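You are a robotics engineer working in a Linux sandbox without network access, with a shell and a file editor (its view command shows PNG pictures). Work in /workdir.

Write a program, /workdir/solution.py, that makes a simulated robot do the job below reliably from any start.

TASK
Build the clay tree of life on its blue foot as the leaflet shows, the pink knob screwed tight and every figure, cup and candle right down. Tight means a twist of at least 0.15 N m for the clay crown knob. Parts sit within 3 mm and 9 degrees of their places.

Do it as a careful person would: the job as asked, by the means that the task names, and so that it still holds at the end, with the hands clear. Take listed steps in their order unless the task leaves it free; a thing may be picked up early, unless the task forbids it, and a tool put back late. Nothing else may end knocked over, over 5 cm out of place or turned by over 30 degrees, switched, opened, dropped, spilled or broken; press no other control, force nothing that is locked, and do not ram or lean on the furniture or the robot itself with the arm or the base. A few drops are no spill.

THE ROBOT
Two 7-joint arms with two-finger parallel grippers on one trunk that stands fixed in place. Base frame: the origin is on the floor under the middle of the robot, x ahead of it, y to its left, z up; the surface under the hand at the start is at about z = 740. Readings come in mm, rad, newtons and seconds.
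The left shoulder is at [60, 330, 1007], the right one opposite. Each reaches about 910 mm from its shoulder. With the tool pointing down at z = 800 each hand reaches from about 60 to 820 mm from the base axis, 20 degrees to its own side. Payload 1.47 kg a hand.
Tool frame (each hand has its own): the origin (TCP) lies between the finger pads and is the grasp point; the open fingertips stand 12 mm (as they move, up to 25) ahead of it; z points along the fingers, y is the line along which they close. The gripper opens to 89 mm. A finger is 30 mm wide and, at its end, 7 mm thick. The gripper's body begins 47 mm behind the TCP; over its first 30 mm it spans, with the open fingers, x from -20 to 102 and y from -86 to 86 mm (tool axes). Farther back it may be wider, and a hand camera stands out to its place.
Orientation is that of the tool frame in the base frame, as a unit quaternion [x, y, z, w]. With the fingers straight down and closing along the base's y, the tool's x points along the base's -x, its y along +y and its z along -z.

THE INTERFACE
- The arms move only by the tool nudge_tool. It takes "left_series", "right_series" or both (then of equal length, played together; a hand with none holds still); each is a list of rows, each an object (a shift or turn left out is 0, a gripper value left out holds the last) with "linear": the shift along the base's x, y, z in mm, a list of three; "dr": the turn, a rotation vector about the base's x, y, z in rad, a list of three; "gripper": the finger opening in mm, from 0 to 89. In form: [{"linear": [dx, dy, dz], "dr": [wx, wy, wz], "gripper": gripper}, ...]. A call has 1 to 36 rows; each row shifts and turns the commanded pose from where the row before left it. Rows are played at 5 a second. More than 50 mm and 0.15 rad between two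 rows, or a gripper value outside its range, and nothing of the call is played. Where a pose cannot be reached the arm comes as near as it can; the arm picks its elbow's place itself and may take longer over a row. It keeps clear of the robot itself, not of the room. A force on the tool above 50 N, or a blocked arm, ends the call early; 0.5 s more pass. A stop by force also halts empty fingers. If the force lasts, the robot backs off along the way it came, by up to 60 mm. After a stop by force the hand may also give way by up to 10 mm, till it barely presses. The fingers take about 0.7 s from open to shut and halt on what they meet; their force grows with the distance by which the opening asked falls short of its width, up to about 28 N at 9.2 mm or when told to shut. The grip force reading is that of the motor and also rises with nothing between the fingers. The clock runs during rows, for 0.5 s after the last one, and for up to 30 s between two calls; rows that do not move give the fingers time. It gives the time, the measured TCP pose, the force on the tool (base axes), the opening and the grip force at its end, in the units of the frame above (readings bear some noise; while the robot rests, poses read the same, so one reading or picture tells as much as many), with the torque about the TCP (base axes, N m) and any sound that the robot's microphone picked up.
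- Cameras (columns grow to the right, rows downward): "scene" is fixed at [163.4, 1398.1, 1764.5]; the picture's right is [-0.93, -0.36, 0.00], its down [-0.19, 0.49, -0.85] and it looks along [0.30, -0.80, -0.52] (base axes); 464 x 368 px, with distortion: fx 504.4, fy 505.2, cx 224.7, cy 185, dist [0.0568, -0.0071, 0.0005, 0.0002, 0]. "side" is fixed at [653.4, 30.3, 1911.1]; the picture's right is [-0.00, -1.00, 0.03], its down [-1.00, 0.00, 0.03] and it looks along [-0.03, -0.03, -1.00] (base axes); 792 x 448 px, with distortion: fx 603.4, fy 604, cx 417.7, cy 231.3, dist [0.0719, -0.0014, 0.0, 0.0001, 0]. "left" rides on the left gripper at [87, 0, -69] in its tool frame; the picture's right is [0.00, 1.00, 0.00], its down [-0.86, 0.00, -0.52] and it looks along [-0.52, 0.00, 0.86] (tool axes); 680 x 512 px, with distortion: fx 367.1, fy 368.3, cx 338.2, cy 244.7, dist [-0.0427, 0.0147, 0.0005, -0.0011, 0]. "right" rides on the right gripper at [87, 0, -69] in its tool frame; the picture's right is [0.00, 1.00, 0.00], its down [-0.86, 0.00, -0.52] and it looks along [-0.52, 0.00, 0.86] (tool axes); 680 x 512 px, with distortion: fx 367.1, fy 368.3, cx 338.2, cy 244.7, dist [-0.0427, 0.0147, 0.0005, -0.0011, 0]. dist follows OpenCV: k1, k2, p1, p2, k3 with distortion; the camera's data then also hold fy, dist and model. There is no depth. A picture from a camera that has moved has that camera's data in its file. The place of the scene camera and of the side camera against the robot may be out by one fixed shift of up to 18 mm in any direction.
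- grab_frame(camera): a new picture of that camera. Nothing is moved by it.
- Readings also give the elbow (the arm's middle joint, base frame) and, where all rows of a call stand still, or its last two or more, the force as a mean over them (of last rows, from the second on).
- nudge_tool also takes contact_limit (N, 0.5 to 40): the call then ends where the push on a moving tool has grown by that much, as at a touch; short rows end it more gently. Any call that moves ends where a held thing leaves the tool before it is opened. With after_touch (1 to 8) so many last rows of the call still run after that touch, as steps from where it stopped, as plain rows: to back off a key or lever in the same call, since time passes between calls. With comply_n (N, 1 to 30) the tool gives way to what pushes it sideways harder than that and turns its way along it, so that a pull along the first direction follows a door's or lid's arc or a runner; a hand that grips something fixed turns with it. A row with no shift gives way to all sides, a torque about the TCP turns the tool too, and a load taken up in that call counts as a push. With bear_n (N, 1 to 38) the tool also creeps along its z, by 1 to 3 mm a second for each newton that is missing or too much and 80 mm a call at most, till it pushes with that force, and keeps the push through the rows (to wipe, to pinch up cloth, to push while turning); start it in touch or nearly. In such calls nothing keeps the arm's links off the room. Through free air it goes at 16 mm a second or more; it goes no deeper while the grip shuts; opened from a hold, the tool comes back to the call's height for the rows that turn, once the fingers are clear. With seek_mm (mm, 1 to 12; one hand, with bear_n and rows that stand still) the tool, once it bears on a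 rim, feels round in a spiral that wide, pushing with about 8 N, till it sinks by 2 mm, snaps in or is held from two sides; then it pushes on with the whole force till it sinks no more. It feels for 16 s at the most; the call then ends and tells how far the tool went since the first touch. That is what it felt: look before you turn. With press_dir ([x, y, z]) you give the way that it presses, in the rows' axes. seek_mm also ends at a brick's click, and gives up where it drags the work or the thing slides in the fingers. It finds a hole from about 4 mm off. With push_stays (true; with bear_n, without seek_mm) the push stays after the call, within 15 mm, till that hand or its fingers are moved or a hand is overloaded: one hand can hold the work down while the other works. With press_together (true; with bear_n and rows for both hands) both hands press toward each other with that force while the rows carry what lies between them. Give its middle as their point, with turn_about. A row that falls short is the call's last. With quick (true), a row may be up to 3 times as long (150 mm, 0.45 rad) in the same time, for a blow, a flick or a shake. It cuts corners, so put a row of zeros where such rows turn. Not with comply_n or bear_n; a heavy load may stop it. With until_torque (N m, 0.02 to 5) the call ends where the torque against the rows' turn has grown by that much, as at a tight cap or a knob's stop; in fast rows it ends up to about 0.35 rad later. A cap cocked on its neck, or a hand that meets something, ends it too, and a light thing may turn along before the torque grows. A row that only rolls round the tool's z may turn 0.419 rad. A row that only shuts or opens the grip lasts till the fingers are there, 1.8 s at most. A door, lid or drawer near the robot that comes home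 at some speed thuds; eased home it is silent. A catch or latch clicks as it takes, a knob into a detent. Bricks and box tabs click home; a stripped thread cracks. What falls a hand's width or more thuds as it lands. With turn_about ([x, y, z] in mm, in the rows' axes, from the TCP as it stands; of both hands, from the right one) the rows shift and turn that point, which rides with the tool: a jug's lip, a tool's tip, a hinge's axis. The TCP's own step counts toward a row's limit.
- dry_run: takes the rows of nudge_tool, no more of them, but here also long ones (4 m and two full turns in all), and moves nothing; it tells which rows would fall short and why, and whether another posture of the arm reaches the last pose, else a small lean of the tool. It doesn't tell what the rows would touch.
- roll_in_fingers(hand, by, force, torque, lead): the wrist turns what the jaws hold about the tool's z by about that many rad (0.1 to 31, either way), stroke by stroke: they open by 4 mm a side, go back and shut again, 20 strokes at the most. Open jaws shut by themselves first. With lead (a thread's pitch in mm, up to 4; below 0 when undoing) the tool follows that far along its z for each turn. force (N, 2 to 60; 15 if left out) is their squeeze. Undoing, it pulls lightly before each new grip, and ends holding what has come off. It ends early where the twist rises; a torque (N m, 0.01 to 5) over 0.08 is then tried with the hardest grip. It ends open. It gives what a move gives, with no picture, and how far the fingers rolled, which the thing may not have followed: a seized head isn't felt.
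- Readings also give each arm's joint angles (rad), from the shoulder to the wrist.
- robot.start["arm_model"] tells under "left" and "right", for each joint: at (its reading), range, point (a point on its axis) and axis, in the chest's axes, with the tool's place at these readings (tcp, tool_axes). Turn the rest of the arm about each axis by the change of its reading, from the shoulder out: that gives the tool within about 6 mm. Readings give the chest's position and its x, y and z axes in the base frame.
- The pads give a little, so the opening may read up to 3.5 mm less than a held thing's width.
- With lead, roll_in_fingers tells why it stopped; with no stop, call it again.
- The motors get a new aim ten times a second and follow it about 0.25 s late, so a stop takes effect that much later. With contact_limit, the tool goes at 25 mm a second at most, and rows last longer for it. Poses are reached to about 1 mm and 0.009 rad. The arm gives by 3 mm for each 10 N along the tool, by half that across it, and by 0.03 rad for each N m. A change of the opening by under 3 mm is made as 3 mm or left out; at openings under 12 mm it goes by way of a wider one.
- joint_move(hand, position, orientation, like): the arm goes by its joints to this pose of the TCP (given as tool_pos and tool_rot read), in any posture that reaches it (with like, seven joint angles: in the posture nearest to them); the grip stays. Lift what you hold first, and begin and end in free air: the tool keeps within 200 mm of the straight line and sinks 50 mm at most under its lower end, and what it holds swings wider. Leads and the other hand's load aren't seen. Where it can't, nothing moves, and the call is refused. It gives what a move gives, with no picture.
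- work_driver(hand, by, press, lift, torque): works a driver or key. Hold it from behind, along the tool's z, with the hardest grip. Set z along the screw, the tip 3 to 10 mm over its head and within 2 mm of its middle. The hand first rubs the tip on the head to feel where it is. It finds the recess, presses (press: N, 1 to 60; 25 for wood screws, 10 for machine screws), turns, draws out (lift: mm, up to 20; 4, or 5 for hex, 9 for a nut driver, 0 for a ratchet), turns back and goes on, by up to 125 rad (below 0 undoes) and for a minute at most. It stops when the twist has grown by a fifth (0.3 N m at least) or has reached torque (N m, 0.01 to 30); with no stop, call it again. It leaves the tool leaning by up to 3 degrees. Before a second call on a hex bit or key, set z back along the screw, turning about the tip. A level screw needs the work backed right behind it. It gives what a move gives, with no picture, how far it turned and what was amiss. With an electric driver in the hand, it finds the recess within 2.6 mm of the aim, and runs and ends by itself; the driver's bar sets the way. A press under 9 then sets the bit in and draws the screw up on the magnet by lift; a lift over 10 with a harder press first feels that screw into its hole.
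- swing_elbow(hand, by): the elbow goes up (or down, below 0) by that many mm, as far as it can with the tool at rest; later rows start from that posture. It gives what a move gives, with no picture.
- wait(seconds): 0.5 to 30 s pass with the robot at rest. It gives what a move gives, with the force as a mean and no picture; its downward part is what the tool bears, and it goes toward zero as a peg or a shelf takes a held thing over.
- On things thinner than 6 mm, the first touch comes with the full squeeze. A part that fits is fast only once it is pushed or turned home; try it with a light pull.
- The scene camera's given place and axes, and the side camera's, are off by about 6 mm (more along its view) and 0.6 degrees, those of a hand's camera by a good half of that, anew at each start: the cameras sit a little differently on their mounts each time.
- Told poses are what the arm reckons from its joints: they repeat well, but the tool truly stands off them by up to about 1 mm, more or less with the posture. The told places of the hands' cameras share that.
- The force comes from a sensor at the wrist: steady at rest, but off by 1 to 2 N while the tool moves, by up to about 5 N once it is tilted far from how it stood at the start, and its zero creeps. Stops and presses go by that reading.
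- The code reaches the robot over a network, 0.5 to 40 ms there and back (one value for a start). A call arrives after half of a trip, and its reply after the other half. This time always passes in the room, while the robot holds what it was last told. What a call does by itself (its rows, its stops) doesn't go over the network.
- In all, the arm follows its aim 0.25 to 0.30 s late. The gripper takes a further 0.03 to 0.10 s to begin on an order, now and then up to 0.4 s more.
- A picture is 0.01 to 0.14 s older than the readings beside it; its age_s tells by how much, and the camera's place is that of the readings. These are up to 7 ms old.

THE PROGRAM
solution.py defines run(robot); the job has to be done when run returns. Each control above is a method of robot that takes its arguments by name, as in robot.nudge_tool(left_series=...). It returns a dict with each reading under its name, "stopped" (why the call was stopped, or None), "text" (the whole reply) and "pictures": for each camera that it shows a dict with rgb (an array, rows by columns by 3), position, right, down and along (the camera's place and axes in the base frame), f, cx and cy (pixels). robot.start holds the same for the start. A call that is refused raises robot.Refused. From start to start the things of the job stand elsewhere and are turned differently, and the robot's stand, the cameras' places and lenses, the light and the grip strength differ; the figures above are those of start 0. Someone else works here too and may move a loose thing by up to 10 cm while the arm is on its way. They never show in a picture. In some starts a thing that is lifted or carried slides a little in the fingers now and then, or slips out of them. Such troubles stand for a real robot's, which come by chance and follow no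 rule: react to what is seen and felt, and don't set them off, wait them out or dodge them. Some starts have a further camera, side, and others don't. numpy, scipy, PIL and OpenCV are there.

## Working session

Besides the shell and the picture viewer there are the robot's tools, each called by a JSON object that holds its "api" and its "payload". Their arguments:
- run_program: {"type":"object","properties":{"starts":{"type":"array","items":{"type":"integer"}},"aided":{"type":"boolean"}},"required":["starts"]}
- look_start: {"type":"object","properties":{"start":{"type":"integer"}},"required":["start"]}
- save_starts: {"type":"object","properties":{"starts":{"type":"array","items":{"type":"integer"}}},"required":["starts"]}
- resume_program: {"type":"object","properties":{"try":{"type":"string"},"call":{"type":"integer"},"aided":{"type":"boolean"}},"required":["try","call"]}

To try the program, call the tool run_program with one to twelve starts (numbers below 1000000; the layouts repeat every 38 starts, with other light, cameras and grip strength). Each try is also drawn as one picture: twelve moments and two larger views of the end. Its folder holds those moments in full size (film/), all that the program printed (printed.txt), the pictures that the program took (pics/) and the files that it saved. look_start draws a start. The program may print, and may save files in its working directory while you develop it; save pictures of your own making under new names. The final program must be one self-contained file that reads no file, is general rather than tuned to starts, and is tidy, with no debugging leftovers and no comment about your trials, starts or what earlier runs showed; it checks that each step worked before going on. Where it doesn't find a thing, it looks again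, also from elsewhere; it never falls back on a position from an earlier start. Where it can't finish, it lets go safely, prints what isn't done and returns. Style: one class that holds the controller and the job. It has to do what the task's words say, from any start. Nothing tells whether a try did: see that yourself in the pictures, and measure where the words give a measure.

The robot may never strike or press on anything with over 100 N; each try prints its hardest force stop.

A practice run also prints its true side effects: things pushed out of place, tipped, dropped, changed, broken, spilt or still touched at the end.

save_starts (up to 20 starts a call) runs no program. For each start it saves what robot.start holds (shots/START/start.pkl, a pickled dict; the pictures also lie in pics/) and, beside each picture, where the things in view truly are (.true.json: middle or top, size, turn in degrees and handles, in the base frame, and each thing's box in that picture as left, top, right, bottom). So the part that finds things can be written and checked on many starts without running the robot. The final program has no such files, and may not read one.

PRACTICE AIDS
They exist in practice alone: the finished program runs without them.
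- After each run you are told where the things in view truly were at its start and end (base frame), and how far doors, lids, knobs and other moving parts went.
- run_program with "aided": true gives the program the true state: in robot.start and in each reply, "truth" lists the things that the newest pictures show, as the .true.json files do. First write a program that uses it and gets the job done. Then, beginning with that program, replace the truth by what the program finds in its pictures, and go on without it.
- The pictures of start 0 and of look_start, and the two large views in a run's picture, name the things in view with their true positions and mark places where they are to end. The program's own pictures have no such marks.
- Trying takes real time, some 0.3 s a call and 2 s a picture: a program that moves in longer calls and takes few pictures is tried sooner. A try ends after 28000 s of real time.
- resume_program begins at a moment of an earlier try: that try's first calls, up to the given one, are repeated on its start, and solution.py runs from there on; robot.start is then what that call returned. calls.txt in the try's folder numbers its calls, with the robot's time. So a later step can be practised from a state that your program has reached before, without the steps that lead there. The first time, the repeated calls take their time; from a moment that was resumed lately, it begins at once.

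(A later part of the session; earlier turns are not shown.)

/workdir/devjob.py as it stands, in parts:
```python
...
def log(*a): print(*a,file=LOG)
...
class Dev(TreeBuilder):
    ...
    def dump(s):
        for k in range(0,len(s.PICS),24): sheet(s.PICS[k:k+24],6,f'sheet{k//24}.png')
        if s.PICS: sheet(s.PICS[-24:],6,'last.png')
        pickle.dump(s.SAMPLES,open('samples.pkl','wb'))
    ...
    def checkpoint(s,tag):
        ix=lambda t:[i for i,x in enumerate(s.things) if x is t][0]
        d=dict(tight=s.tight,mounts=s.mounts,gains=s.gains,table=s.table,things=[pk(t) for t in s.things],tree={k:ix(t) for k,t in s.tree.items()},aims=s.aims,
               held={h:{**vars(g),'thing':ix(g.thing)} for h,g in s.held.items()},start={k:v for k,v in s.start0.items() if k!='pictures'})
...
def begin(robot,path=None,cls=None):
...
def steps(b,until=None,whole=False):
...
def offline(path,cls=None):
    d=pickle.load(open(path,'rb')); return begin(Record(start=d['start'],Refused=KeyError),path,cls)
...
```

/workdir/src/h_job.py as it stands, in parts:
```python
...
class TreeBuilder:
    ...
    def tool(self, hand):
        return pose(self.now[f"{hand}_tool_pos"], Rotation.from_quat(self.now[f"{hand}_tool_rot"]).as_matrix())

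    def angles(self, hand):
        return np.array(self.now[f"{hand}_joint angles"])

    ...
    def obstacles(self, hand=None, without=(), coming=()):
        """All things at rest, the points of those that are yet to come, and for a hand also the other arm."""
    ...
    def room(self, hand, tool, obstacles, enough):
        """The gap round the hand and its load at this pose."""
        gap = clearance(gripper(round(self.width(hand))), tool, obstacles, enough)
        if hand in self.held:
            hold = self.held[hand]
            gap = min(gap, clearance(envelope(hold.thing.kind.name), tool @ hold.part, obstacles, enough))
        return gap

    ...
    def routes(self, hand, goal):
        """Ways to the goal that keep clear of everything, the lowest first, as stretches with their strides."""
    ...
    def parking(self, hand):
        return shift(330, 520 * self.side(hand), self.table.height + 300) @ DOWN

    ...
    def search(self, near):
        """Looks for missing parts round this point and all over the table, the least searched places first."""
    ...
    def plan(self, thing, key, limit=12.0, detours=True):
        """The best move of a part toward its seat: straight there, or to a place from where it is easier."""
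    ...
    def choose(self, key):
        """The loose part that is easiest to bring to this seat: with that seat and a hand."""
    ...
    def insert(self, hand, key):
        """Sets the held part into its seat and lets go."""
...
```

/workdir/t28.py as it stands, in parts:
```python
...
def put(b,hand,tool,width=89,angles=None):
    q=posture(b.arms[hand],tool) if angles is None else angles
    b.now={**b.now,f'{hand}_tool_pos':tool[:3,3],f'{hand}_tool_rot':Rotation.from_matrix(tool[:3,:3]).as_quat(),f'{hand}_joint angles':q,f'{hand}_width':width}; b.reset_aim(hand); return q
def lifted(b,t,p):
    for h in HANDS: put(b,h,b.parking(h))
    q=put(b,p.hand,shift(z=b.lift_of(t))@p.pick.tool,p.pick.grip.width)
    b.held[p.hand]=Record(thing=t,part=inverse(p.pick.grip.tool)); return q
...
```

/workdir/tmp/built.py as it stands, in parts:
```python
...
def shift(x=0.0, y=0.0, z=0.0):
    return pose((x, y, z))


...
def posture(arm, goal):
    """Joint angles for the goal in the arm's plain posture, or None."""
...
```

{"api": "run_program", "payload": {"starts": [60,61,62,63,64,65,66,67]}}

```text
start 60: the program ran to its end; ended at 1711 s after 1119 calls; force stops 0; side effects: none; picture: runs/028_start60/film.png
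truly, at the start (base frame, mm): short trunk bead middle [419.0, 95.0, 751.0], turned -96.0 degrees; wide clay bough middle [451.0, -132.0, 765.0], turned -80.0 degrees; tall trunk bead middle [570.0, -105.0, 762.0], turned -39.0 degrees; narrow clay bough middle [558.0, 552.0, 764.0], turned 9.0 degrees; clay marigold middle [510.0, 378.0, 759.0], turned 46.0 degrees; clay candle cup middle [653.0, -107.0, 767.0], turned -90.0 degrees; long candle middle [725.0, -108.0, 783.0], turned -90.0 degrees; clay marigold middle [748.0, 155.0, 759.0], turned -71.0 degrees; clay candle cup middle [653.0, -163.0, 767.0], turned -90.0 degrees; long candle middle [725.0, -164.0, 783.0], turned -90.0 degrees; clay marigold middle [621.0, 186.0, 759.0], turned -94.0 degrees; clay candle cup middle [652.0, -219.0, 767.0], turned -90.0 degrees; short candle middle [724.0, -220.0, 773.0], turned -90.0 degrees; clay marigold middle [423.0, 198.0, 759.0], turned -107.0 degrees; clay candle cup middle [652.0, -275.0, 767.0], turned -90.0 degrees; short candle middle [724.0, -276.0, 773.0], turned -90.0 degrees
truly, at the end (base frame, mm): short trunk bead middle [600.0, 50.0, 787.0], turned 142.0 degrees; wide clay bough middle [600.0, 50.0, 823.0], turned -90.0 degrees; tall trunk bead middle [600.0, 50.0, 844.0], turned -6.0 degrees; narrow clay bough middle [600.0, 50.0, 890.0], turned -90.0 degrees; clay marigold middle [561.0, 89.0, 782.0], turned 30.0 degrees; clay candle cup middle [601.0, 195.0, 853.0], turned -167.0 degrees; long candle middle [601.0, 195.0, 895.0], turned -105.0 degrees; clay marigold middle [561.0, 11.0, 782.0], turned -180.0 degrees; clay candle cup middle [600.0, -95.0, 853.0], turned -96.0 degrees; long candle middle [600.0, -95.0, 895.0], turned -109.0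 degrees; clay marigold middle [639.0, 11.0, 782.0], turned -60.0 degrees; clay candle cup middle [599.0, 107.0, 919.0], turned 4.0 degrees; short candle middle [599.0, 107.0, 951.0], turned -79.0 degrees; clay marigold middle [639.0, 88.0, 782.0], turned 121.0 degrees; clay candle cup middle [600.0, -7.0, 919.0], turned -47.0 degrees; short candle middle [600.0, -6.0, 951.0], turned 11.0 degrees

start 61: the program ran to its end; ended at 1674 s after 1114 calls; force stops 0; side effects: none; picture: runs/028_start61/film.png
truly, at the start (base frame, mm): short trunk bead middle [771.0, -44.0, 751.0], turned 167.0 degrees; wide clay bough middle [427.0, -117.0, 765.0], turned -91.0 degrees; tall trunk bead middle [673.0, -263.0, 762.0], turned -24.0 degrees; narrow clay bough middle [468.0, 129.0, 764.0], turned 71.0 degrees; clay marigold middle [535.0, 424.0, 759.0], turned 148.0 degrees; clay candle cup middle [519.0, -261.0, 767.0], turned -95.0 degrees; long candle middle [591.0, -267.0, 783.0], turned -95.0 degrees; clay marigold middle [768.0, 302.0, 759.0], turned 52.0 degrees; clay candle cup middle [514.0, -316.0, 767.0], turned -95.0 degrees; long candle middle [586.0, -322.0, 783.0], turned -95.0 degrees; clay marigold middle [584.0, 80.0, 759.0], turned -126.0 degrees; clay candle cup middle [510.0, -372.0, 767.0], turned -95.0 degrees; short candle middle [581.0, -378.0, 773.0], turned -95.0 degrees; clay marigold middle [504.0, -180.0, 759.0], turned -168.0 degrees; clay candle cup middle [505.0, -428.0, 767.0], turned -95.0 degrees; short candle middle [577.0, -434.0, 773.0], turned -95.0 degrees
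truly, at the end (base frame, mm): short trunk bead middle [650.0, -50.0, 787.0], turned 118.0 degrees; wide clay bough middle [651.0, -50.0, 823.0], turned 90.0 degrees; tall trunk bead middle [650.0, -50.0, 844.0], turned -92.0 degrees; narrow clay bough middle [650.0, -50.0, 890.0], turned 90.0 degrees; clay marigold middle [612.0, -11.0, 782.0], turned 120.0 degrees; clay candle cup middle [650.0, -195.0, 853.0], turned 138.0 degrees; long candle middle [650.0, -195.0, 895.0], turned -140.0 degrees; clay marigold middle [611.0, -89.0, 782.0], turned 60.0 degrees; clay candle cup middle [650.0, -107.0, 919.0], turned -136.0 degrees; long candle middle [652.0, 96.0, 895.0], turned -131.0 degrees; clay marigold middle [689.0, -12.0, 782.0], turned -120.0 degrees; clay candle cup middle [652.0, 95.0, 853.0], turned 24.0 degrees; short candle middle [651.0, 8.0, 951.0], turned -97.0 degrees; clay marigold middle [689.0, -89.0, 782.0], turned 180.0 degrees; clay candle cup middle [651.0, 7.0, 919.0], turned -89.0 degrees; short candle middle [651.0, -107.0, 951.0], turned -83.0 degrees

start 62: the program ran to its end; ended at 1835 s after 1193 calls; force stops 0; side effects: none; picture: runs/028_start62/film.png
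truly, at the start (base frame, mm): short trunk bead middle [426.0, -508.0, 751.0], turned -122.0 degrees; wide clay bough middle [428.0, -104.0, 765.0], turned -95.0 degrees; tall trunk bead middle [457.0, -351.0, 762.0], turned -147.0 degrees; narrow clay bough middle [410.0, 170.0, 764.0], turned -100.0 degrees; clay marigold middle [471.0, 218.0, 759.0], turned 179.0 degrees; clay candle cup middle [652.0, -270.0, 767.0], turned -126.0 degrees; long candle middle [711.0, -312.0, 783.0], turned -126.0 degrees; clay marigold middle [535.0, 62.0, 759.0], turned -86.0 degrees; clay candle cup middle [620.0, -316.0, 767.0], turned -126.0 degrees; long candle middle [678.0, -358.0, 783.0], turned -126.0 degrees; clay marigold middle [690.0, 244.0, 759.0], turned -175.0 degrees; clay candle cup middle [587.0, -361.0, 767.0], turned -126.0 degrees; short candle middle [645.0, -403.0, 773.0], turned -126.0 degrees; clay marigold middle [672.0, 400.0, 759.0], turned -138.0 degrees; clay candle cup middle [554.0, -406.0, 767.0], turned -126.0 degrees; short candle middle [612.0, -448.0, 773.0], turned -126.0 degrees
truly, at the end (base frame, mm): short trunk bead middle [600.0, -51.0, 787.0], turned -47.0 degrees; wide clay bough middle [601.0, -50.0, 823.0], turned 90.0 degrees; tall trunk bead middle [601.0, -51.0, 844.0], turned 18.0 degrees; narrow clay bough middle [600.0, -50.0, 890.0], turned -91.0 degrees; clay marigold middle [561.0, -89.0, 782.0], turned -90.0 degrees; clay candle cup middle [601.0, -195.0, 853.0], turned -152.0 degrees; long candle middle [601.0, -195.0, 895.0], turned -177.0 degrees; clay marigold middle [640.0, -11.0, 782.0], turned -150.0 degrees; clay candle cup middle [599.0, -106.0, 919.0], turned -72.0 degrees; long candle middle [601.0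, 95.0, 895.0], turned -15.0 degrees; clay marigold middle [639.0, -89.0, 782.0], turned 180.0 degrees; clay candle cup middle [601.0, 8.0, 919.0], turned -172.0 degrees; short candle middle [601.0, 8.0, 951.0], turned -19.0 degrees; clay marigold middle [562.0, -11.0, 782.0], turned -120.0 degrees; clay candle cup middle [601.0, 95.0, 853.0], turned 0.0 degrees; short candle middle [599.0, -106.0, 951.0], turned -48.0 degrees

start 63: the program ran to its end; ended at 1636 s after 1092 calls; force stops 0; side effects: none; picture: runs/028_start63/film.png
truly, at the start (base frame, mm): short trunk bead middle [356.0, -507.0, 751.0], turned -150.0 degrees; wide clay bough middle [307.0, 19.0, 765.0], turned -86.0 degrees; tall trunk bead middle [377.0, -85.0, 762.0], turned 177.0 degrees; narrow clay bough middle [304.0, 275.0, 764.0], turned -82.0 degrees; clay marigold middle [369.0, 359.0, 759.0], turned -38.0 degrees; clay candle cup middle [560.0, -237.0, 767.0], turned -75.0 degrees; long candle middle [630.0, -218.0, 783.0], turned -75.0 degrees; clay marigold middle [600.0, 443.0, 759.0], turned -83.0 degrees; clay candle cup middle [575.0, -291.0, 767.0], turned -75.0 degrees; long candle middle [644.0, -272.0, 783.0], turned -75.0 degrees; clay marigold middle [468.0, 148.0, 759.0], turned 30.0 degrees; clay candle cup middle [589.0, -345.0, 767.0], turned -75.0 degrees; short candle middle [659.0, -326.0, 773.0], turned -75.0 degrees; clay marigold middle [521.0, 464.0, 759.0], turned -23.0 degrees; clay candle cup middle [604.0, -399.0, 767.0], turned -75.0 degrees; short candle middle [673.0, -380.0, 773.0], turned -75.0 degrees
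truly, at the end (base frame, mm): short trunk bead middle [501.0, -1.0, 787.0], turned -84.0 degrees; wide clay bough middle [500.0, 0.0, 823.0], turned 90.0 degrees; tall trunk bead middle [500.0, 0.0, 844.0], turned -23.0 degrees; narrow clay bough middle [500.0, 0.0, 890.0], turned -90.0 degrees; clay marigold middle [461.0, -39.0, 782.0], turned 1.0 degrees; clay candle cup middle [500.0, -57.0, 919.0], turned -21.0 degrees; long candle middle [499.0, -145.0, 895.0], turned 66.0 degrees; clay marigold middle [539.0, 39.0, 782.0], turned 89.0 degrees; clay candle cup middle [501.0, 57.0, 919.0], turned -133.0 degrees; long candle middle [501.0, 146.0, 895.0], turned 82.0 degrees; clay marigold middle [462.0, 39.0, 782.0], turned -60.0 degrees; clay candle cup middle [501.0, 145.0, 853.0], turned -79.0 degrees; short candle middle [501.0, 57.0, 951.0], turned 30.0 degrees; clay marigold middle [539.0, -39.0, 782.0], turned -121.0 degrees; clay candle cup middle [499.0, -145.0, 853.0], turned -90.0 degrees; short candle middle [500.0, -57.0, 951.0], turned 23.0 degrees

start 64: the program ran to its end; ended at 1673 s after 1116 calls; force stops 0; side effects: none; picture: runs/028_start64/film.png
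truly, at the start (base frame, mm): short trunk bead middle [523.0, -84.0, 751.0], turned 29.0 degrees; wide clay bough middle [405.0, 42.0, 765.0], turned -88.0 degrees; tall trunk bead middle [483.0, -406.0, 762.0], turned 32.0 degrees; narrow clay bough middle [422.0, 328.0, 764.0], turned -93.0 degrees; clay marigold middle [616.0, 496.0, 759.0], turned 173.0 degrees; clay candle cup middle [592.0, -163.0, 767.0], turned -90.0 degrees; long candle middle [664.0, -163.0, 783.0], turned -90.0 degrees; clay marigold middle [719.0, 108.0, 759.0], turned -121.0 degrees; clay candle cup middle [592.0, -219.0, 767.0], turned -90.0 degrees; long candle middle [664.0, -219.0, 783.0], turned -90.0 degrees; clay marigold middle [750.0, -29.0, 759.0], turned 157.0 degrees; clay candle cup middle [592.0, -275.0, 767.0], turned -90.0 degrees; short candle middle [664.0, -275.0, 773.0], turned -90.0 degrees; clay marigold middle [740.0, 458.0, 751.0], turned -96.0 degrees; clay candle cup middle [592.0, -331.0, 767.0], turned -90.0 degrees; short candle middle [664.0, -331.0, 773.0], turned -90.0 degrees
truly, at the end (base frame, mm): short trunk bead middle [601.0, 50.0, 787.0], turned -99.0 degrees; wide clay bough middle [600.0, 50.0, 823.0], turned -90.0 degrees; tall trunk bead middle [600.0, 50.0, 844.0], turned 65.0 degrees; narrow clay bough middle [600.0, 50.0, 890.0], turned 90.0 degrees; clay marigold middle [640.0, 89.0, 782.0], turned 30.0 degrees; clay candle cup middle [600.0, 195.0, 853.0], turned -128.0 degrees; long candle middle [601.0, 195.0, 895.0], turned -118.0 degrees; clay marigold middle [562.0, 89.0, 782.0], turned -120.0 degrees; clay candle cup middle [600.0, -7.0, 919.0], turned 38.0 degrees; long candle middle [600.0, -94.0, 895.0], turned 27.0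 degrees; clay marigold middle [639.0, 11.0, 782.0], turned -150.0 degrees; clay candle cup middle [600.0, -95.0, 853.0], turned -18.0 degrees; short candle middle [600.0, 107.0, 951.0], turned -92.0 degrees; clay marigold middle [561.0, 11.0, 782.0], turned 90.0 degrees; clay candle cup middle [600.0, 107.0, 919.0], turned -117.0 degrees; short candle middle [600.0, -6.0, 951.0], turned 47.0 degrees

start 65: the program ran to its end; ended at 1643 s after 1094 calls; force stops 0; side effects: none; picture: runs/028_start65/film.png
truly, at the start (base frame, mm): short trunk bead middle [545.0, -248.0, 751.0], turned 57.0 degrees; wide clay bough middle [411.0, -88.0, 765.0], turned -86.0 degrees; tall trunk bead middle [377.0, -486.0, 762.0], turned 136.0 degrees; narrow clay bough middle [423.0, 177.0, 764.0], turned -85.0 degrees; clay marigold middle [613.0, 73.0, 751.0], turned -47.0 degrees; clay candle cup middle [578.0, -341.0, 767.0], turned -112.0 degrees; long candle middle [645.0, -369.0, 783.0], turned -112.0 degrees; clay marigold middle [673.0, 156.0, 759.0], turned -31.0 degrees; clay candle cup middle [557.0, -393.0, 767.0], turned -112.0 degrees; long candle middle [624.0, -420.0, 783.0], turned -112.0 degrees; clay marigold middle [671.0, 51.0, 759.0], turned 161.0 degrees; clay candle cup middle [536.0, -445.0, 767.0], turned -112.0 degrees; short candle middle [603.0, -472.0, 773.0], turned -112.0 degrees; clay marigold middle [438.0, 315.0, 759.0], turned 105.0 degrees; clay candle cup middle [515.0, -497.0, 767.0], turned -112.0 degrees; short candle middle [582.0, -524.0, 773.0], turned -112.0 degrees
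truly, at the end (base frame, mm): short trunk bead middle [551.0, -100.0, 787.0], turned 96.0 degrees; wide clay bough middle [551.0, -100.0, 823.0], turned 90.0 degrees; tall trunk bead middle [550.0, -101.0, 844.0], turned -45.0 degrees; narrow clay bough middle [550.0, -100.0, 890.0], turned -91.0 degrees; clay marigold middle [511.0, -139.0, 782.0], turned 122.0 degrees; clay candle cup middle [552.0, 45.0, 853.0], turned 164.0 degrees; long candle middle [550.0, -245.0, 895.0], turned 26.0 degrees; clay marigold middle [512.0, -61.0, 782.0], turned -90.0 degrees; clay candle cup middle [550.0, -245.0, 853.0], turned -44.0 degrees; long candle middle [552.0, 45.0, 895.0], turned -71.0 degrees; clay marigold middle [589.0, -139.0, 782.0], turned -180.0 degrees; clay candle cup middle [551.0, -43.0, 919.0], turned -38.0 degrees; short candle middle [551.0, -43.0, 951.0], turned -18.0 degrees; clay marigold middle [590.0, -61.0, 782.0], turned 60.0 degrees; clay candle cup middle [550.0, -157.0, 919.0], turned 153.0 degrees; short candle middle [550.0, -157.0, 951.0], turned -44.0 degrees

start 66: the program ran to its end; ended at 1827 s after 1222 calls; force stops 0; side effects: none; picture: runs/028_start66/film.png
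truly, at the start (base frame, mm): short trunk bead middle [775.0, -177.0, 751.0], turned -164.0 degrees; wide clay bough middle [401.0, -153.0, 765.0], turned 84.0 degrees; tall trunk bead middle [815.0, -496.0, 762.0], turned 125.0 degrees; narrow clay bough middle [453.0, 260.0, 764.0], turned 49.0 degrees; clay marigold middle [497.0, 60.0, 759.0], turned 67.0 degrees; clay candle cup middle [529.0, -302.0, 758.0], turned 19.0 degrees; long candle middle [586.0, -355.0, 783.0], turned -83.0 degrees; clay marigold middle [553.0, -12.0, 759.0], turned 40.0 degrees; clay candle cup middle [521.0, -419.0, 767.0], turned -83.0 degrees; long candle middle [593.0, -411.0, 783.0], turned -83.0 degrees; clay marigold middle [482.0, -169.0, 759.0], turned 84.0 degrees; clay candle cup middle [528.0, -475.0, 767.0], turned -83.0 degrees; short candle middle [599.0, -466.0, 773.0], turned -83.0 degrees; clay marigold middle [480.0, -36.0, 759.0], turned -66.0 degrees; clay candle cup middle [534.0, -531.0, 767.0], turned -83.0 degrees; short candle middle [606.0, -522.0, 773.0], turned -83.0 degrees
truly, at the end (base frame, mm): short trunk bead middle [601.0, -149.0, 787.0], turned -134.0 degrees; wide clay bough middle [600.0, -150.0, 823.0], turned 90.0 degrees; tall trunk bead middle [600.0, -150.0, 844.0], turned -125.0 degrees; narrow clay bough middle [600.0, -150.0, 890.0], turned -90.0 degrees; clay marigold middle [561.0, -188.0, 782.0], turned 119.0 degrees; clay candle cup middle [601.0, -4.0, 853.0], turned 173.0 degrees; long candle middle [601.0, -4.0, 895.0], turned -43.0 degrees; clay marigold middle [639.0, -189.0, 782.0], turned 119.0 degrees; clay candle cup middle [600.0, -294.0, 853.0], turned -155.0 degrees; long candle middle [600.0, -294.0, 895.0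], turned -14.0 degrees; clay marigold middle [562.0, -110.0, 782.0], turned 30.0 degrees; clay candle cup middle [600.0, -92.0, 919.0], turned -6.0 degrees; short candle middle [601.0, -206.0, 951.0], turned 7.0 degrees; clay marigold middle [640.0, -111.0, 782.0], turned 149.0 degrees; clay candle cup middle [601.0, -206.0, 919.0], turned 6.0 degrees; short candle middle [600.0, -92.0, 951.0], turned 13.0 degrees

start 67: the program ran to its end; ended at 1864 s after 1217 calls; force stops 0; side effects: none; picture: runs/028_start67/film.png
truly, at the start (base frame, mm): short trunk bead middle [452.0, -482.0, 751.0], turned -163.0 degrees; wide clay bough middle [364.0, -40.0, 765.0], turned -93.0 degrees; tall trunk bead middle [462.0, -384.0, 762.0], turned 132.0 degrees; narrow clay bough middle [526.0, 476.0, 764.0], turned -158.0 degrees; clay marigold middle [381.0, 159.0, 759.0], turned -37.0 degrees; clay candle cup middle [642.0, -252.0, 767.0], turned -97.0 degrees; long candle middle [714.0, -261.0, 783.0], turned -97.0 degrees; clay marigold middle [715.0, -43.0, 759.0], turned 144.0 degrees; clay candle cup middle [635.0, -307.0, 767.0], turned -97.0 degrees; long candle middle [707.0, -317.0, 783.0], turned -97.0 degrees; clay marigold middle [365.0, 253.0, 759.0], turned 139.0 degrees; clay candle cup middle [628.0, -363.0, 767.0], turned -97.0 degrees; short candle middle [699.0, -372.0, 773.0], turned -97.0 degrees; clay marigold middle [485.0, 87.0, 759.0], turned 41.0 degrees; clay candle cup middle [621.0, -418.0, 767.0], turned -97.0 degrees; short candle middle [692.0, -428.0, 773.0], turned -97.0 degrees
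truly, at the end (base frame, mm): short trunk bead middle [551.0, -50.0, 787.0], turned -95.0 degrees; wide clay bough middle [550.0, -50.0, 823.0], turned -90.0 degrees; tall trunk bead middle [551.0, -50.0, 844.0], turned -177.0 degrees; narrow clay bough middle [550.0, -50.0, 890.0], turned -91.0 degrees; clay marigold middle [590.0, -11.0, 782.0], turned 179.0 degrees; clay candle cup middle [550.0, -107.0, 919.0], turned -108.0 degrees; long candle middle [549.0, -194.0, 895.0], turned -116.0 degrees; clay marigold middle [589.0, -89.0, 782.0], turned 180.0 degrees; clay candle cup middle [552.0, 95.0, 853.0], turned -68.0 degrees; long candle middle [552.0, 96.0, 895.0], turned -28.0 degrees; clay marigold middle [511.0, -89.0, 782.0], turned 29.0 degrees; clay candle cup middle [549.0, -195.0, 853.0], turned -50.0 degrees; short candle middle [550.0, -107.0, 951.0], turned -179.0 degrees; clay marigold middle [512.0, -10.0, 782.0], turned 27.0 degrees; clay candle cup middle [552.0, 7.0, 919.0], turned 99.0 degrees; short candle middle [552.0, 7.0, 951.0], turned -45.0 degrees
```

```bash
cd /workdir && ./S 028 | cut -c1-150 | grep -v "REST" | awk '/^  m[0-9]/{h=$0; next} {if(h!=""){print h; h=""} print}'
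```

```text
## 028_start60
  m216 call 178 near right marigold
     PRINT near right marigold: the marigold has moved
  m216 call 192 near right marigold
     forget marigold [747.3 155.  753.1]
     PRINT near right marigold: the marigold is no longer where it was
  m241 call 1093 inspect
     PRINT The tree is built.
== m241 call 1119 t1710 cpu135 wall2165 END todo []
## 028_start61
  m241 call 500 tall bead
     PRINT tall bead: the tall bead has moved
  m243 call 1088 inspect
     PRINT The tree is built.
== m243 call 1114 t1674 cpu157 wall2103 END todo []
## 028_start62
  m213 call 52 far left marigold
     PRINT far left marigold: the marigold has moved
  m214 call 65 far left marigold
     forget marigold [672.3 399.4 753.7]
     PRINT far left marigold: the marigold is no longer where it was
  m238 call 423 left bird
     seated left bird d [ 0.3 -0.3 -1. ] rot149.1 e0.82 c0.61 a766 NOT OK
     seated left bird d [ 0.4 -0.5 -1.3] rot148.8 e0.81 c0.59 a664 NOT OK
  m241 call 1167 inspect
     PRINT The tree is built.
== m241 call 1193 t1835 cpu161 wall2398 END todo []
## 028_start63
  m241 call 1066 inspect
     PRINT The tree is built.
== m241 call 1092 t1636 cpu158 wall2096 END todo []
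## 028_start64
  m242 call 1089 inspect
     PRINT The tree is built.
== m242 call 1116 t1673 cpu137 wall2062 END todo []
## 028_start65
  m217 call 223 short bead
     forget cup [ 557.1 -393.9  761.5]
     PRINT short bead: something near the short bead has been moved
     SEARCH [ 557.1 -393.9  772.5] {'cup': 1}
     found cup [ 557.3 -394.6  761.5] tilt 0 e0.64
  m241 call 521 tall bead
     forget tall bead [ 376.3 -486.5  739.5]
     PRINT tall bead: the tall bead is no longer where it was
  m242 call 1067 inspect
     PRINT The tree is built.
== m242 call 1094 t1643 cpu136 wall2066 END todo []
## 028_start66
  m239 call 458 right bird
     seated right bird d [-0.1  0.  -0.6] rot90.3 e0.82 c0.60 a766 NOT OK
     seated right bird d [-0.3 -0.6 -0.7] rot89.4 e0.81 c0.68 a643 NOT OK
  m240 call 865 lower right cup
     [882] STOP nudge_tool: stopped in row 4 (right hand): the force on the tool changed by as much as was asked; the commanded pose now lies on 
     PRINT lower right cup: the right hand was stopped: stopped in row 4 (right hand): the force on the tool changed by as much as was asked; the
  m241 call 1195 inspect
     PRINT The tree is built.
== m241 call 1222 t1827 cpu128 wall2333 END todo []
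## 028_start67
  m214 call 52 far left marigold
     [63] SOUND ['heard: thud']
     PRINT far left marigold: the marigold has moved
  m214 call 65 far left marigold
     forget marigold [365.3 253.7 753.1]
     PRINT far left marigold: the marigold is no longer where it was
  m227 call 422 left bird
     [448] SOUND ['heard: thud']
     [448] STOP joint_move: stopped (left hand): the held thing left the tool; the commanded pose is now the measured one
     PRINT left bird: the bird has slipped out of the fingers
     forget bird [637.6 198.  747.2]
     SEARCH [420.3 -15.1 807.4] {'bird': 1}
     found bird [340.7 451.3 750. ] tilt 82 e0.50
  m240 call 958 sun
     LET DOWN [406.  -2.] 0
     [980] STOP nudge_tool: stopped in row 13 (left hand): the force on the tool changed by as much as was asked; the commanded pose now lies on 
  m242 call 1191 inspect
     PRINT The tree is built.
== m242 call 1217 t1864 cpu185 wall2477 END todo []
```

```bash
cd /workdir && sed -n '/call 865/,/lower right cup d/p' runs/028_start66/log.txt | grep -v settled | cut -c1-220 | head -24; echo; sed -n '/call 422 /,/seated left bird/p' runs/028_start67/log.txt | grep -v settled | cut -c1-260| head -40; echo;  sed -n '/call 958 /,/seated sun/p' runs/028_start67/log.txt | grep -v settled | cut -c1-200; sed -n '/call 866 /,/seated sun/p' runs/025_start59/log.txt | grep -v settled | cut -c1-200 | head -12; grep -c joint_move runs/02[458]*/log.txt | tr '\n' ' '
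```

```text
== m240 call 865 t1314 cpu96 wall1741 lower right cup
 choose right [ 529.  -307.8  759.2] tilt 108
 examine d [-0.3  0.2  0.3] rot0 e0.77 c0.56 n2
 plan right w36 pick 38/5 o43 place -70/8 c5.8 
   [882] STOP nudge_tool: stopped in row 4 (right hand): the force on the tool changed by as much as was asked; the commanded pose now lies on the row's line, as far along as the tool got
PRINT lower right cup: the right hand was stopped: stopped in row 4 (right hand): the force on the tool changed by as much as was asked; the commanded pose now lies on the row's line, as far along as the tool got
== m240 call 883 t1344 cpu97 wall1773 lower right cup
 choose right [ 528.6 -307.6  759.5] tilt 108
 examine d [0.1 0.1 0.5] rot0 e0.78 c0.58 n2
 plan right w25 pick -9/6 o42 place 51/10 c3.9 REST [466.  -78.3 750.2] t49
  shut to 24.8 F [-0.3  0.4  1.1]
  hold n1 d [-0.1 -0.  -0.1] r [-0.  -0.1  0.1] e0.59 c0.29 True
  lower left 0.8 off [-0.2 -0.1] 1:[-1.  -0.3  4.2]
== m240 call 913 t1389 cpu103 wall1821 lower right cup
 choose left [466.  -78.2 751. ] tilt 49
 examine d [-1.1  0.   0.1] rot3 e0.83 c0.63 n2
 plan left w25 pick -49/10 o47 place 0/10 c1.7 
   [927] joint_move 
  shut to 24.1 F [ 0.2 -0.7 -0.1]
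  hold n1 d [-0.1  0.  -0.1] r [ 0.3 -0.5 -0.4] e0.73 c0.17 True
  hold n1 d [ 0.1 -0.   0.1] r [-0.1 -0.4  0.3] e0.61 c0.11 True
  lower left 0.3 off [-0.  -0.5] 10:[-0.2  0.5  0.8] 7:[-0.4  0.5 -0.1] 0:[-1.   1.   2.6]
 seated lower right cup d [-0.1 -0.5  0.2] rot0.2 e0.96 c0.38 a968 

== m227 call 422 t610 cpu80 wall817 left bird
 choose left [638.1 197.8 747.8] tilt 79
 examine d [-0.6  0.1 -0.9] rot1 e0.75 c0.69 n2
 plan left w48 pick 0/4 o55 place 0/10 c5.0 REST [423.3   5.3 751.3] t80
  shut to 49.3 F [-0.2  0.3  0. ]
   [448] SOUND ['heard: thud']
   [448] STOP joint_move: stopped (left hand): the held thing left the tool; the commanded pose is now the measured one
   [448] joint_move 
PRINT left bird: the bird has slipped out of the fingers
  forget bird [637.6 198.  747.2]
 SEARCH [420.3 -15.1 807.4] {'bird': 1}
   [456] joint_move 
  found bird [340.7 451.3 750. ] tilt 82 e0.50
== m239 call 467 t699 cpu103 wall898 left bird
 choose left [727.1 215.6 750.4] tilt 87
 examine d [ 0.3  0.1 -1.5] rot2 e0.86 c0.79 n2
 plan left w15 pick 0/2 o48 place 8/5 c6.6 REST [403.7 -20.6 751.3] t80
  shut to 14.3 F [ 0.3 -0.2  0. ]
  hold n1 d [-0.4 -0.1 -0.3] r [-1.4 -0.1 -0.2] e0.80 c0.76 True
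  lower left -2.7 off [ 0.1 -0.9] -3:[ 0.  -0.1  0.7] -3:[-1.1  1.6  4.6]
== m239 call 501 t758 cpu113 wall953 left bird
 choose left [403.8 -21.4 748.6] tilt 80
 examine d [-0.3 -0.6 -1.4] rot1 e0.82 c0.70 n2
 plan left w40 pick 61/9 o52 place -21/10 c6.3 
  shut to 35.6 F [-0.5  0.1 -0.4]
  hold n1 d [0.7 1.7 0.7] r [ 2.5 -2.8 -5.2] e0.79 c0.60 True
  track foot d [1.4 0.7 0. ] r [ 0.  0. -0.] e0.88 c0.45 a5077
  hold n1 d [-0.  0. -0.] r [-0.1  0.6 -0.6] e0.75 c0.61 True
  hold n2 d [-0.4 -0.2  0.4] r [-0.9  0.4 -1.8] e0.60 c0.51 True
  lower left -2.8 off [0.1 0. ] -2:[-0.2  0.2  0.6] -3:[-0.4  0.9  2.7]
 seated left bird d [ 0.3 -0.9  0. ] rot2.7 e0.79 c0.70 a724 

== m240 call 958 t1496 cpu161 wall2034 sun
 choose left [662.9 385.8 749. ] tilt 93
 examine d [-0.2  0.4 -0.7] rot1 e0.87 c0.73 n2
 plan left w66 pick 15/8 o89 place 15/8 c3.7 REST [406.   28.9 749.1] t93
  shut to 69.3 F [-0.1 -0.9 -0.2]
  LET DOWN [406.  -2.] 0
   [980] STOP nudge_tool: stopped in row 13 (left hand): the force on the tool changed by as much as was asked; the commanded pose now lies on the row's line, as far along as the tool got
== m241 call 982 t1539 cpu168 wall2075 sun
 choose left [396.3  17.2 749. ] tilt 94
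 examine d [-0.8  1.9  0.2] rot1 e0.84 c0.84 n2
 plan left w57 pick -33/7 o64 place 60/7 c5.7 
  shut to 58.1 F [ 1.  -0.8  0.3]
  hold n1 d [-0.9 -0.5 -0.7] r [2.4 0.5 3.4] e0.63 c0.76 False
  hold n1 d [0.3 0.2 0.3] r [ 0.1 -0.1  0.3] e0.61 c0.78 False
  hold n2 d [-1.   0.1  1.5] r [ 0.2 -0.8 -0.1] e0.76 c0.74 False
  lower left 0.9 off [ 0.1 -0.4] 5:[ 0.1 -0.7  0.5] 1:[-0.6  0.9  4.2]
 seated sun d [-0.1  0.   0.8] rot0.2 e0.80 c0.76 a770 
== m239 call 866 t1358 cpu129 wall2008 sun
 choose left [599.3 393.  749. ] tilt 93
 examine d [ 0.6 -0.5 -0.9] rot0 e0.81 c0.75 n2
 plan left w49 pick 15/8 o65 place 15/9 c3.3 REST [466.   12.9 748.3] t93
   [879] joint_move 
  shut to 53.7 F [ 0.1  0.1 -0.3]
  LET DOWN [466. -18.] 0
   [891] STOP nudge_tool: stopped in row 14 (left hand): the force on the tool changed by as much as was asked; the commanded pose now lies on the row's line, as far along as the tool got
== m241 call 893 t1409 cpu136 wall2052 sun
 choose left [434.9 -56.  748.4] tilt 94
 examine d [ 1.1 -0.4  0.1] rot1 e0.88 c0.84 n2
 plan left w57 pick -34/9 o69 place 60/6 c5.3 
runs/024_start39/log.txt:9 runs/024_start41/log.txt:4 runs/024_start42/log.txt:53 runs/024_start43/log.txt:10 runs/024_start44/log.txt:11 runs/024_start45/log.txt:10 runs/024_start48/log.txt:3 runs/024_start49/log.txt:9 runs/025_start51/log.txt:9 runs/025_start53/log.txt:5 runs/025_start54/log.txt:12 runs/025_start55/log.txt:27 runs/025_start56/log.txt:16 runs/025_start57/log.txt:18 runs/025_start59/log.txt:11 runs/025_start86/log.txt:6 runs/028_start60/log.txt:11 runs/028_start61/log.txt:8 runs/028_start62/log.txt:11 runs/028_start63/log.txt:6 runs/028_start64/log.txt:9 runs/028_start65/log.txt:10 runs/028_start66/log.txt:12 runs/028_start67/log.txt:9 
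```

```bash
cd /workdir && python3 - <<'E'
import glob,re
for f in sorted(glob.glob('runs/02[458]*/log.txt')):
    held=False;plan='';step=''
    for l in open(f):
        if l.startswith('=='): held=False; step=l.strip()
        if l.startswith(' plan'): plan=l.strip()
        if 'shut to' in l and 'tighten' not in step: held=True
        if 'lower left' in l and l.startswith('  lower') or 'PRINT' in l: held=False
        if held and re.search(r'\] joint_move|dry:',l): print(f[5:16],re.sub(r'== m\d+ | t\d+ cpu\d+ wall\d+','',step),'|',plan,'|',l.strip()[:150])
E
cat > t45.py <<'E'
from t28 import *
b=offline('runs/028_start67/state422.pkl'); key='left bird'
for h in HANDS: put(b,h,b.parking(h))
t,_,h=b.choose(key); p=b.plan(t,key); q=lifted(b,t,p); goal=shift(z=35)@p.place.tool; hand=p.hand; arm=b.arms[hand]; ob=b.obstacles(hand)
print(q,posture(arm,goal),arm.low,arm.high,b.room(hand,b.aims[hand].pose,ob,22),b.room(hand,goal,ob,22))
print(len(list(itertools.islice(b.routes(hand,goal),4))))
E
python3 t45.py; sed -n '432,450p' runs/028_start67/calls.txt
```

```text
024_start39 call 568 knob | plan right w22 pick 0/10 o47 place 0/9 c0.7 | [597] joint_move
024_start39 call 568 knob | plan right w22 pick 0/10 o47 place 0/9 c0.7 | [605] joint_move
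024_start43 call 423 left bird | plan left w21 pick 1/4 o33 place 0/8 c1.3 | [455] joint_move
024_start44 call 60 far left marigold | plan right w33 pick -10/10 o45 place -10/7 c0.4 | [85] joint_move
024_start45 call 94 far right marigold | plan right w33 pick 10/10 o45 place 10/8 c0.4 | [123] joint_move
024_start48 call 210 short bead | plan left w42 pick 40/9 o54 place 40/4 c3.7 | [234] joint_move
024_start49 call 180 near right marigold | plan left w33 pick -0/10 o45 place 0/8 c0.2 | [207] joint_move
024_start49 call 1026 lower left candle | plan right w14 pick 10/10 o26 place 10/10 c0.1 | [1052] joint_move
025_start51 call 91 far right marigold | plan right w33 pick -10/10 o45 place -10/7 c0.3 | [132] joint_move
025_start55 call 161 far left marigold | plan left w33 pick 0/10 o45 place -0/8 c0.2 | [184] joint_move
025_start57 call 91 far right marigold | plan right w33 pick 10/10 o45 place 10/8 c0.4 | [117] joint_move
025_start57 call 453 left bird | plan left w21 pick -1/6 o33 place 0/8 c1.3 | [491] joint_move
025_start59 call 52 far left marigold | plan left w33 pick 20/10 o45 place 20/8 c0.6 | [76] joint_move
025_start59 call 213 near right marigold | plan left w33 pick -44/8 o45 place 40/8 c1.8 | [241] joint_move
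025_start59 call 482 right bird | plan left w21 pick 11/2 o33 place 10/8 c2.4 | [517] joint_move
028_start60 call 591 narrow bough | plan left w18 pick -0/9 o56 place 0/10 c0.7 | [624] joint_move
028_start60 call 713 upper left cup | plan right w25 pick 20/10 o47 place 20/10 c1.6 | [739] joint_move
028_start61 call 94 far right marigold | plan right w33 pick -10/10 o45 place -10/7 c0.3 | [119] joint_move
028_start61 call 515 tall bead | plan right w42 pick -10/8 o54 place -10/3 c3.0 | [537] joint_move
028_start62 call 423 left bird | plan right w40 pick 51/8 o52 place -30/8 c7.3 | [452] joint_move
028_start63 call 91 far right marigold | plan left w35 pick 0/10 o47 place -0/9 c0.4 | [118] joint_move
028_start64 call 675 upper left cup | plan right w25 pick -0/10 o47 place -0/10 c0.7 | [701] joint_move
028_start64 call 918 upper left candle | plan right w14 pick 10/10 o26 place 10/8 c0.2 | [944] joint_move
028_start65 call 91 far right marigold | plan right w33 pick 20/8 o45 place 20/8 c0.6 | [116] joint_move
028_start67 call 422 left bird | plan left w48 pick 0/4 o55 place 0/10 c5.0 REST [423.3   5.3 751.3] t80 | [448] joint_move
 choose left [638.1 197.8 747.8] tilt 79
 plan left w48 pick 0/5 o55 place 1/10 c5.5 REST [423.3   5.3 751.3] t80
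[0.2 0.7 0.  1.6 0.  0.9 0.6] [ 0.8  0.3 -0.   2.1 -0.   0.7 -0.3] [-3.  -1.9 -3.   0.  -3.  -1.6 -3. ] [3.  2.  3.  3.1 3.  3.  3. ] 12.214547 22
4
432 633.3 s wait
433 633.3 s grab_frame
434 637.6 s dry_run
435 642.2 s nudge_tool
436 643.4 s nudge_tool
437 643.4 s dry_run
438 647.5 s nudge_tool
439 648.5 s wait
440 648.5 s grab_frame
441 651.9 s nudge_tool
442 653.4 s nudge_tool
443 654.9 s nudge_tool
444 656.7 s nudge_tool
445 662.2 s nudge_tool
446 664.3 s nudge_tool
447 666.2 s nudge_tool
448 668.2 s joint_move
449 668.2 s dry_run
450 671.4 s nudge_tool
```

```bash
cd /workdir && python3 - <<'E'
import glob,re
for f in sorted(glob.glob('runs/02[458]*/log.txt')):
    calls=[l.split()[-1] for l in open(f[:-7]+'calls.txt')]
    held=False;plan='';step=''; own=0; tot=0
    for l in open(f):
        if l.startswith('=='): held=False; step=l.strip()
        if 'shut to' in l and 'tighten' not in step: held=True
        if l.startswith('  lower') or 'PRINT' in l: held=False
        m=re.search(r'\[(\d+)\] joint_move',l)
        if m and held: n=int(m[1]); print(f[5:16],n,[c[:4] for c in calls[n-6:n+2]])
E
```

```text
024_start39 597 ['grab', 'dry_', 'nudg', 'wait', 'grab', 'join', 'dry_', 'nudg']
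024_start39 605 ['nudg', 'wait', 'grab', 'dry_', 'nudg', 'join', 'nudg', 'nudg']
024_start43 455 ['grab', 'dry_', 'nudg', 'wait', 'grab', 'join', 'dry_', 'nudg']
024_start44 85 ['nudg', 'nudg', 'nudg', 'nudg', 'nudg', 'join', 'dry_', 'nudg']
024_start45 123 ['nudg', 'nudg', 'nudg', 'nudg', 'nudg', 'join', 'dry_', 'nudg']
024_start48 234 ['nudg', 'nudg', 'nudg', 'nudg', 'nudg', 'join', 'dry_', 'nudg']
024_start49 207 ['nudg', 'nudg', 'nudg', 'nudg', 'nudg', 'join', 'dry_', 'nudg']
024_start49 1052 ['nudg', 'nudg', 'nudg', 'nudg', 'nudg', 'join', 'dry_', 'nudg']
025_start51 132 ['wait', 'grab', 'nudg', 'nudg', 'nudg', 'join', 'dry_', 'nudg']
025_start55 184 ['nudg', 'nudg', 'nudg', 'nudg', 'nudg', 'join', 'dry_', 'nudg']
025_start57 117 ['nudg', 'nudg', 'nudg', 'nudg', 'nudg', 'join', 'dry_', 'nudg']
025_start57 491 ['nudg', 'wait', 'grab', 'dry_', 'nudg', 'join', 'nudg', 'nudg']
025_start59 76 ['nudg', 'nudg', 'nudg', 'nudg', 'nudg', 'join', 'dry_', 'nudg']
025_start59 241 ['wait', 'grab', 'nudg', 'nudg', 'nudg', 'join', 'dry_', 'nudg']
025_start59 517 ['wait', 'grab', 'nudg', 'nudg', 'nudg', 'join', 'dry_', 'nudg']
028_start60 624 ['nudg', 'wait', 'grab', 'dry_', 'nudg', 'join', 'nudg', 'nudg']
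028_start60 739 ['nudg', 'nudg', 'nudg', 'nudg', 'nudg', 'join', 'dry_', 'nudg']
028_start61 119 ['nudg', 'nudg', 'nudg', 'nudg', 'nudg', 'join', 'dry_', 'nudg']
028_start61 537 ['nudg', 'nudg', 'nudg', 'nudg', 'nudg', 'join', 'dry_', 'nudg']
028_start62 452 ['wait', 'grab', 'nudg', 'nudg', 'nudg', 'join', 'dry_', 'nudg']
028_start63 118 ['grab', 'dry_', 'nudg', 'wait', 'grab', 'join', 'dry_', 'nudg']
028_start64 701 ['nudg', 'nudg', 'nudg', 'nudg', 'nudg', 'join', 'dry_', 'nudg']
028_start64 944 ['nudg', 'nudg', 'nudg', 'nudg', 'nudg', 'join', 'dry_', 'nudg']
028_start65 116 ['nudg', 'nudg', 'nudg', 'nudg', 'nudg', 'join', 'dry_', 'nudg']
028_start67 448 ['nudg', 'nudg', 'nudg', 'nudg', 'nudg', 'join', 'dry_', 'nudg']
```

```bash
cd /workdir && sed -n '105,117p' runs/028_start65/calls.txt; cat > solution.py <<'E'
import sys; sys.path.insert(0,'/workdir')
from devjob import *
class D(Dev):
    def travel(s,hand,goal,may_unwind=True,**o):
        log('travel',hand,'q',np.round(s.angles(hand),2).tolist(),'plain',posture(s.arms[hand],s.tool(hand)),'goal',posture(s.arms[hand],goal))
        if hand in s.held and may_unwind and not next(s.routes(hand,goal),None):
            s.checkpoint('noroute'); pickle.dump(({k:v for k,v in s.now.items() if k!='pictures'},hand,goal),open('noroute.pkl','wb')); raise StopIteration
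        super().travel(hand,goal,may_unwind,**o)
def run(robot):
    steps(begin(robot,'/workdir/runs/028_start65/state91.pkl',D),until='near left marigold')
E
```

```text
105 167.6 s dry_run
106 172.9 s nudge_tool
107 173.9 s wait
108 173.9 s grab_frame
109 176.5 s nudge_tool
110 178.1 s nudge_tool
111 179.2 s nudge_tool
112 181.0 s nudge_tool
113 185.5 s nudge_tool
114 187.5 s nudge_tool
115 189.4 s nudge_tool
116 192.4 s joint_move
117 192.5 s dry_run
```

{"api": "resume_program", "payload": {"try": "028_start65", "call": 91}}

```text
start 65: the program ran to its end; ended at 181 s after 21 calls; force stops 0; side effects: tree flower2 is still touched; picture: runs/029_start65/film.png
truly, at the start (base frame, mm): short trunk bead middle [545.0, -248.0, 751.0], turned 57.0 degrees; wide clay bough middle [411.0, -88.0, 765.0], turned -86.0 degrees; tall trunk bead middle [377.0, -486.0, 762.0], turned 136.0 degrees; narrow clay bough middle [423.0, 177.0, 764.0], turned -85.0 degrees; clay marigold middle [613.0, 73.0, 751.0], turned -47.0 degrees; clay candle cup middle [578.0, -341.0, 767.0], turned -112.0 degrees; long candle middle [645.0, -369.0, 783.0], turned -112.0 degrees; clay marigold middle [673.0, 156.0, 759.0], turned -31.0 degrees; clay candle cup middle [557.0, -393.0, 767.0], turned -112.0 degrees; long candle middle [624.0, -420.0, 783.0], turned -112.0 degrees; clay marigold middle [671.0, 51.0, 759.0], turned 161.0 degrees; clay candle cup middle [536.0, -445.0, 767.0], turned -112.0 degrees; short candle middle [603.0, -472.0, 773.0], turned -112.0 degrees; clay marigold middle [438.0, 315.0, 759.0], turned 105.0 degrees; clay candle cup middle [515.0, -497.0, 767.0], turned -112.0 degrees; short candle middle [582.0, -524.0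, 773.0], turned -112.0 degrees
truly, at the end (base frame, mm): short trunk bead middle [545.0, -248.0, 751.0], turned 57.0 degrees; wide clay bough middle [411.0, -88.0, 765.0], turned -86.0 degrees; tall trunk bead middle [377.0, -486.0, 762.0], turned 136.0 degrees; narrow clay bough middle [423.0, 177.0, 764.0], turned -85.0 degrees; clay marigold middle [613.0, 73.0, 751.0], turned -47.0 degrees; clay candle cup middle [578.0, -341.0, 767.0], turned -112.0 degrees; long candle middle [645.0, -369.0, 783.0], turned -112.0 degrees; clay marigold middle [673.0, 156.0, 759.0], turned -31.0 degrees; clay candle cup middle [557.0, -393.0, 767.0], turned -112.0 degrees; long candle middle [624.0, -420.0, 783.0], turned -112.0 degrees; clay marigold middle [670.0, 51.0, 789.0], turned 161.0 degrees; clay candle cup middle [536.0, -445.0, 767.0], turned -112.0 degrees; short candle middle [603.0, -472.0, 773.0], turned -112.0 degrees; clay marigold middle [589.0, -61.0, 782.0], turned 60.0 degrees; clay candle cup middle [515.0, -497.0, 767.0], turned -112.0 degrees; short candle middle [582.0, -524.0, 773.0], turned -112.0 degrees
```

```bash
cd /workdir && ./L | grep -v settled | cut -c1-220
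```

```text
/workdir/runs/029_start65
== m120 call 91 t138 cpu1 wall0 far right marigold
 choose right [671.2  51.6 752.5] tilt 0
travel left q [0.25, 0.77, 0.48, 1.38, -0.21, 1.0, -1.13] plain [ 0.5  0.7  0.1  1.4  0.1  1.  -1.3] goal [-0.6 -0.5 -0.   2.3 -0.   1.3 -0.6]
travel right q [-0.58, -0.51, -0.03, 2.31, -0.01, 1.35, -0.6] plain [-0.6 -0.5  0.   2.3  0.   1.3 -0.6] goal [0.3 0.7 0.1 1.4 0.3 0.8 2. ]
travel right q [0.05, 0.81, 0.55, 1.39, -0.13, 0.83, 2.23] plain [0.3 0.7 0.1 1.4 0.3 0.8 2. ] goal [ 0.8  0.8 -0.1  1.3 -0.3  0.9 -2. ]
 examine d [-0.3 -0.4  0.9] rot1 e0.92 c0.74 n2
 plan right w33 pick 20/8 o45 place 20/8 c0.6 
travel right q [0.16, 0.97, 0.89, 1.27, -1.12, 1.21, -1.6] plain [ 0.8  0.8 -0.1  1.3 -0.3  0.9 -2. ] goal [-0.6 -0.5  0.   2.3 -0.   1.3 -0.6]
travel right q [-1.24, -0.6, 0.48, 2.31, 0.27, 1.38, -0.88] plain [-0.6 -0.5  0.   2.3  0.   1.3 -0.6] goal [ 0.5  0.8  0.1  1.4  0.1  0.6 -0.6]
  shut to 31.6 F [ 0.1  0.  -0.6]
travel right q [-2.12, -0.98, 2.38, 1.35, 1.03, 0.87, -0.99] plain [ 0.5  0.8  0.1  1.4  0.1  0.6 -0.6] goal [ 0.2  0.3  0.1  2.   0.4  0.7 -1.4]
== m150 call 112 t182 cpu9 wall36 noroute
```

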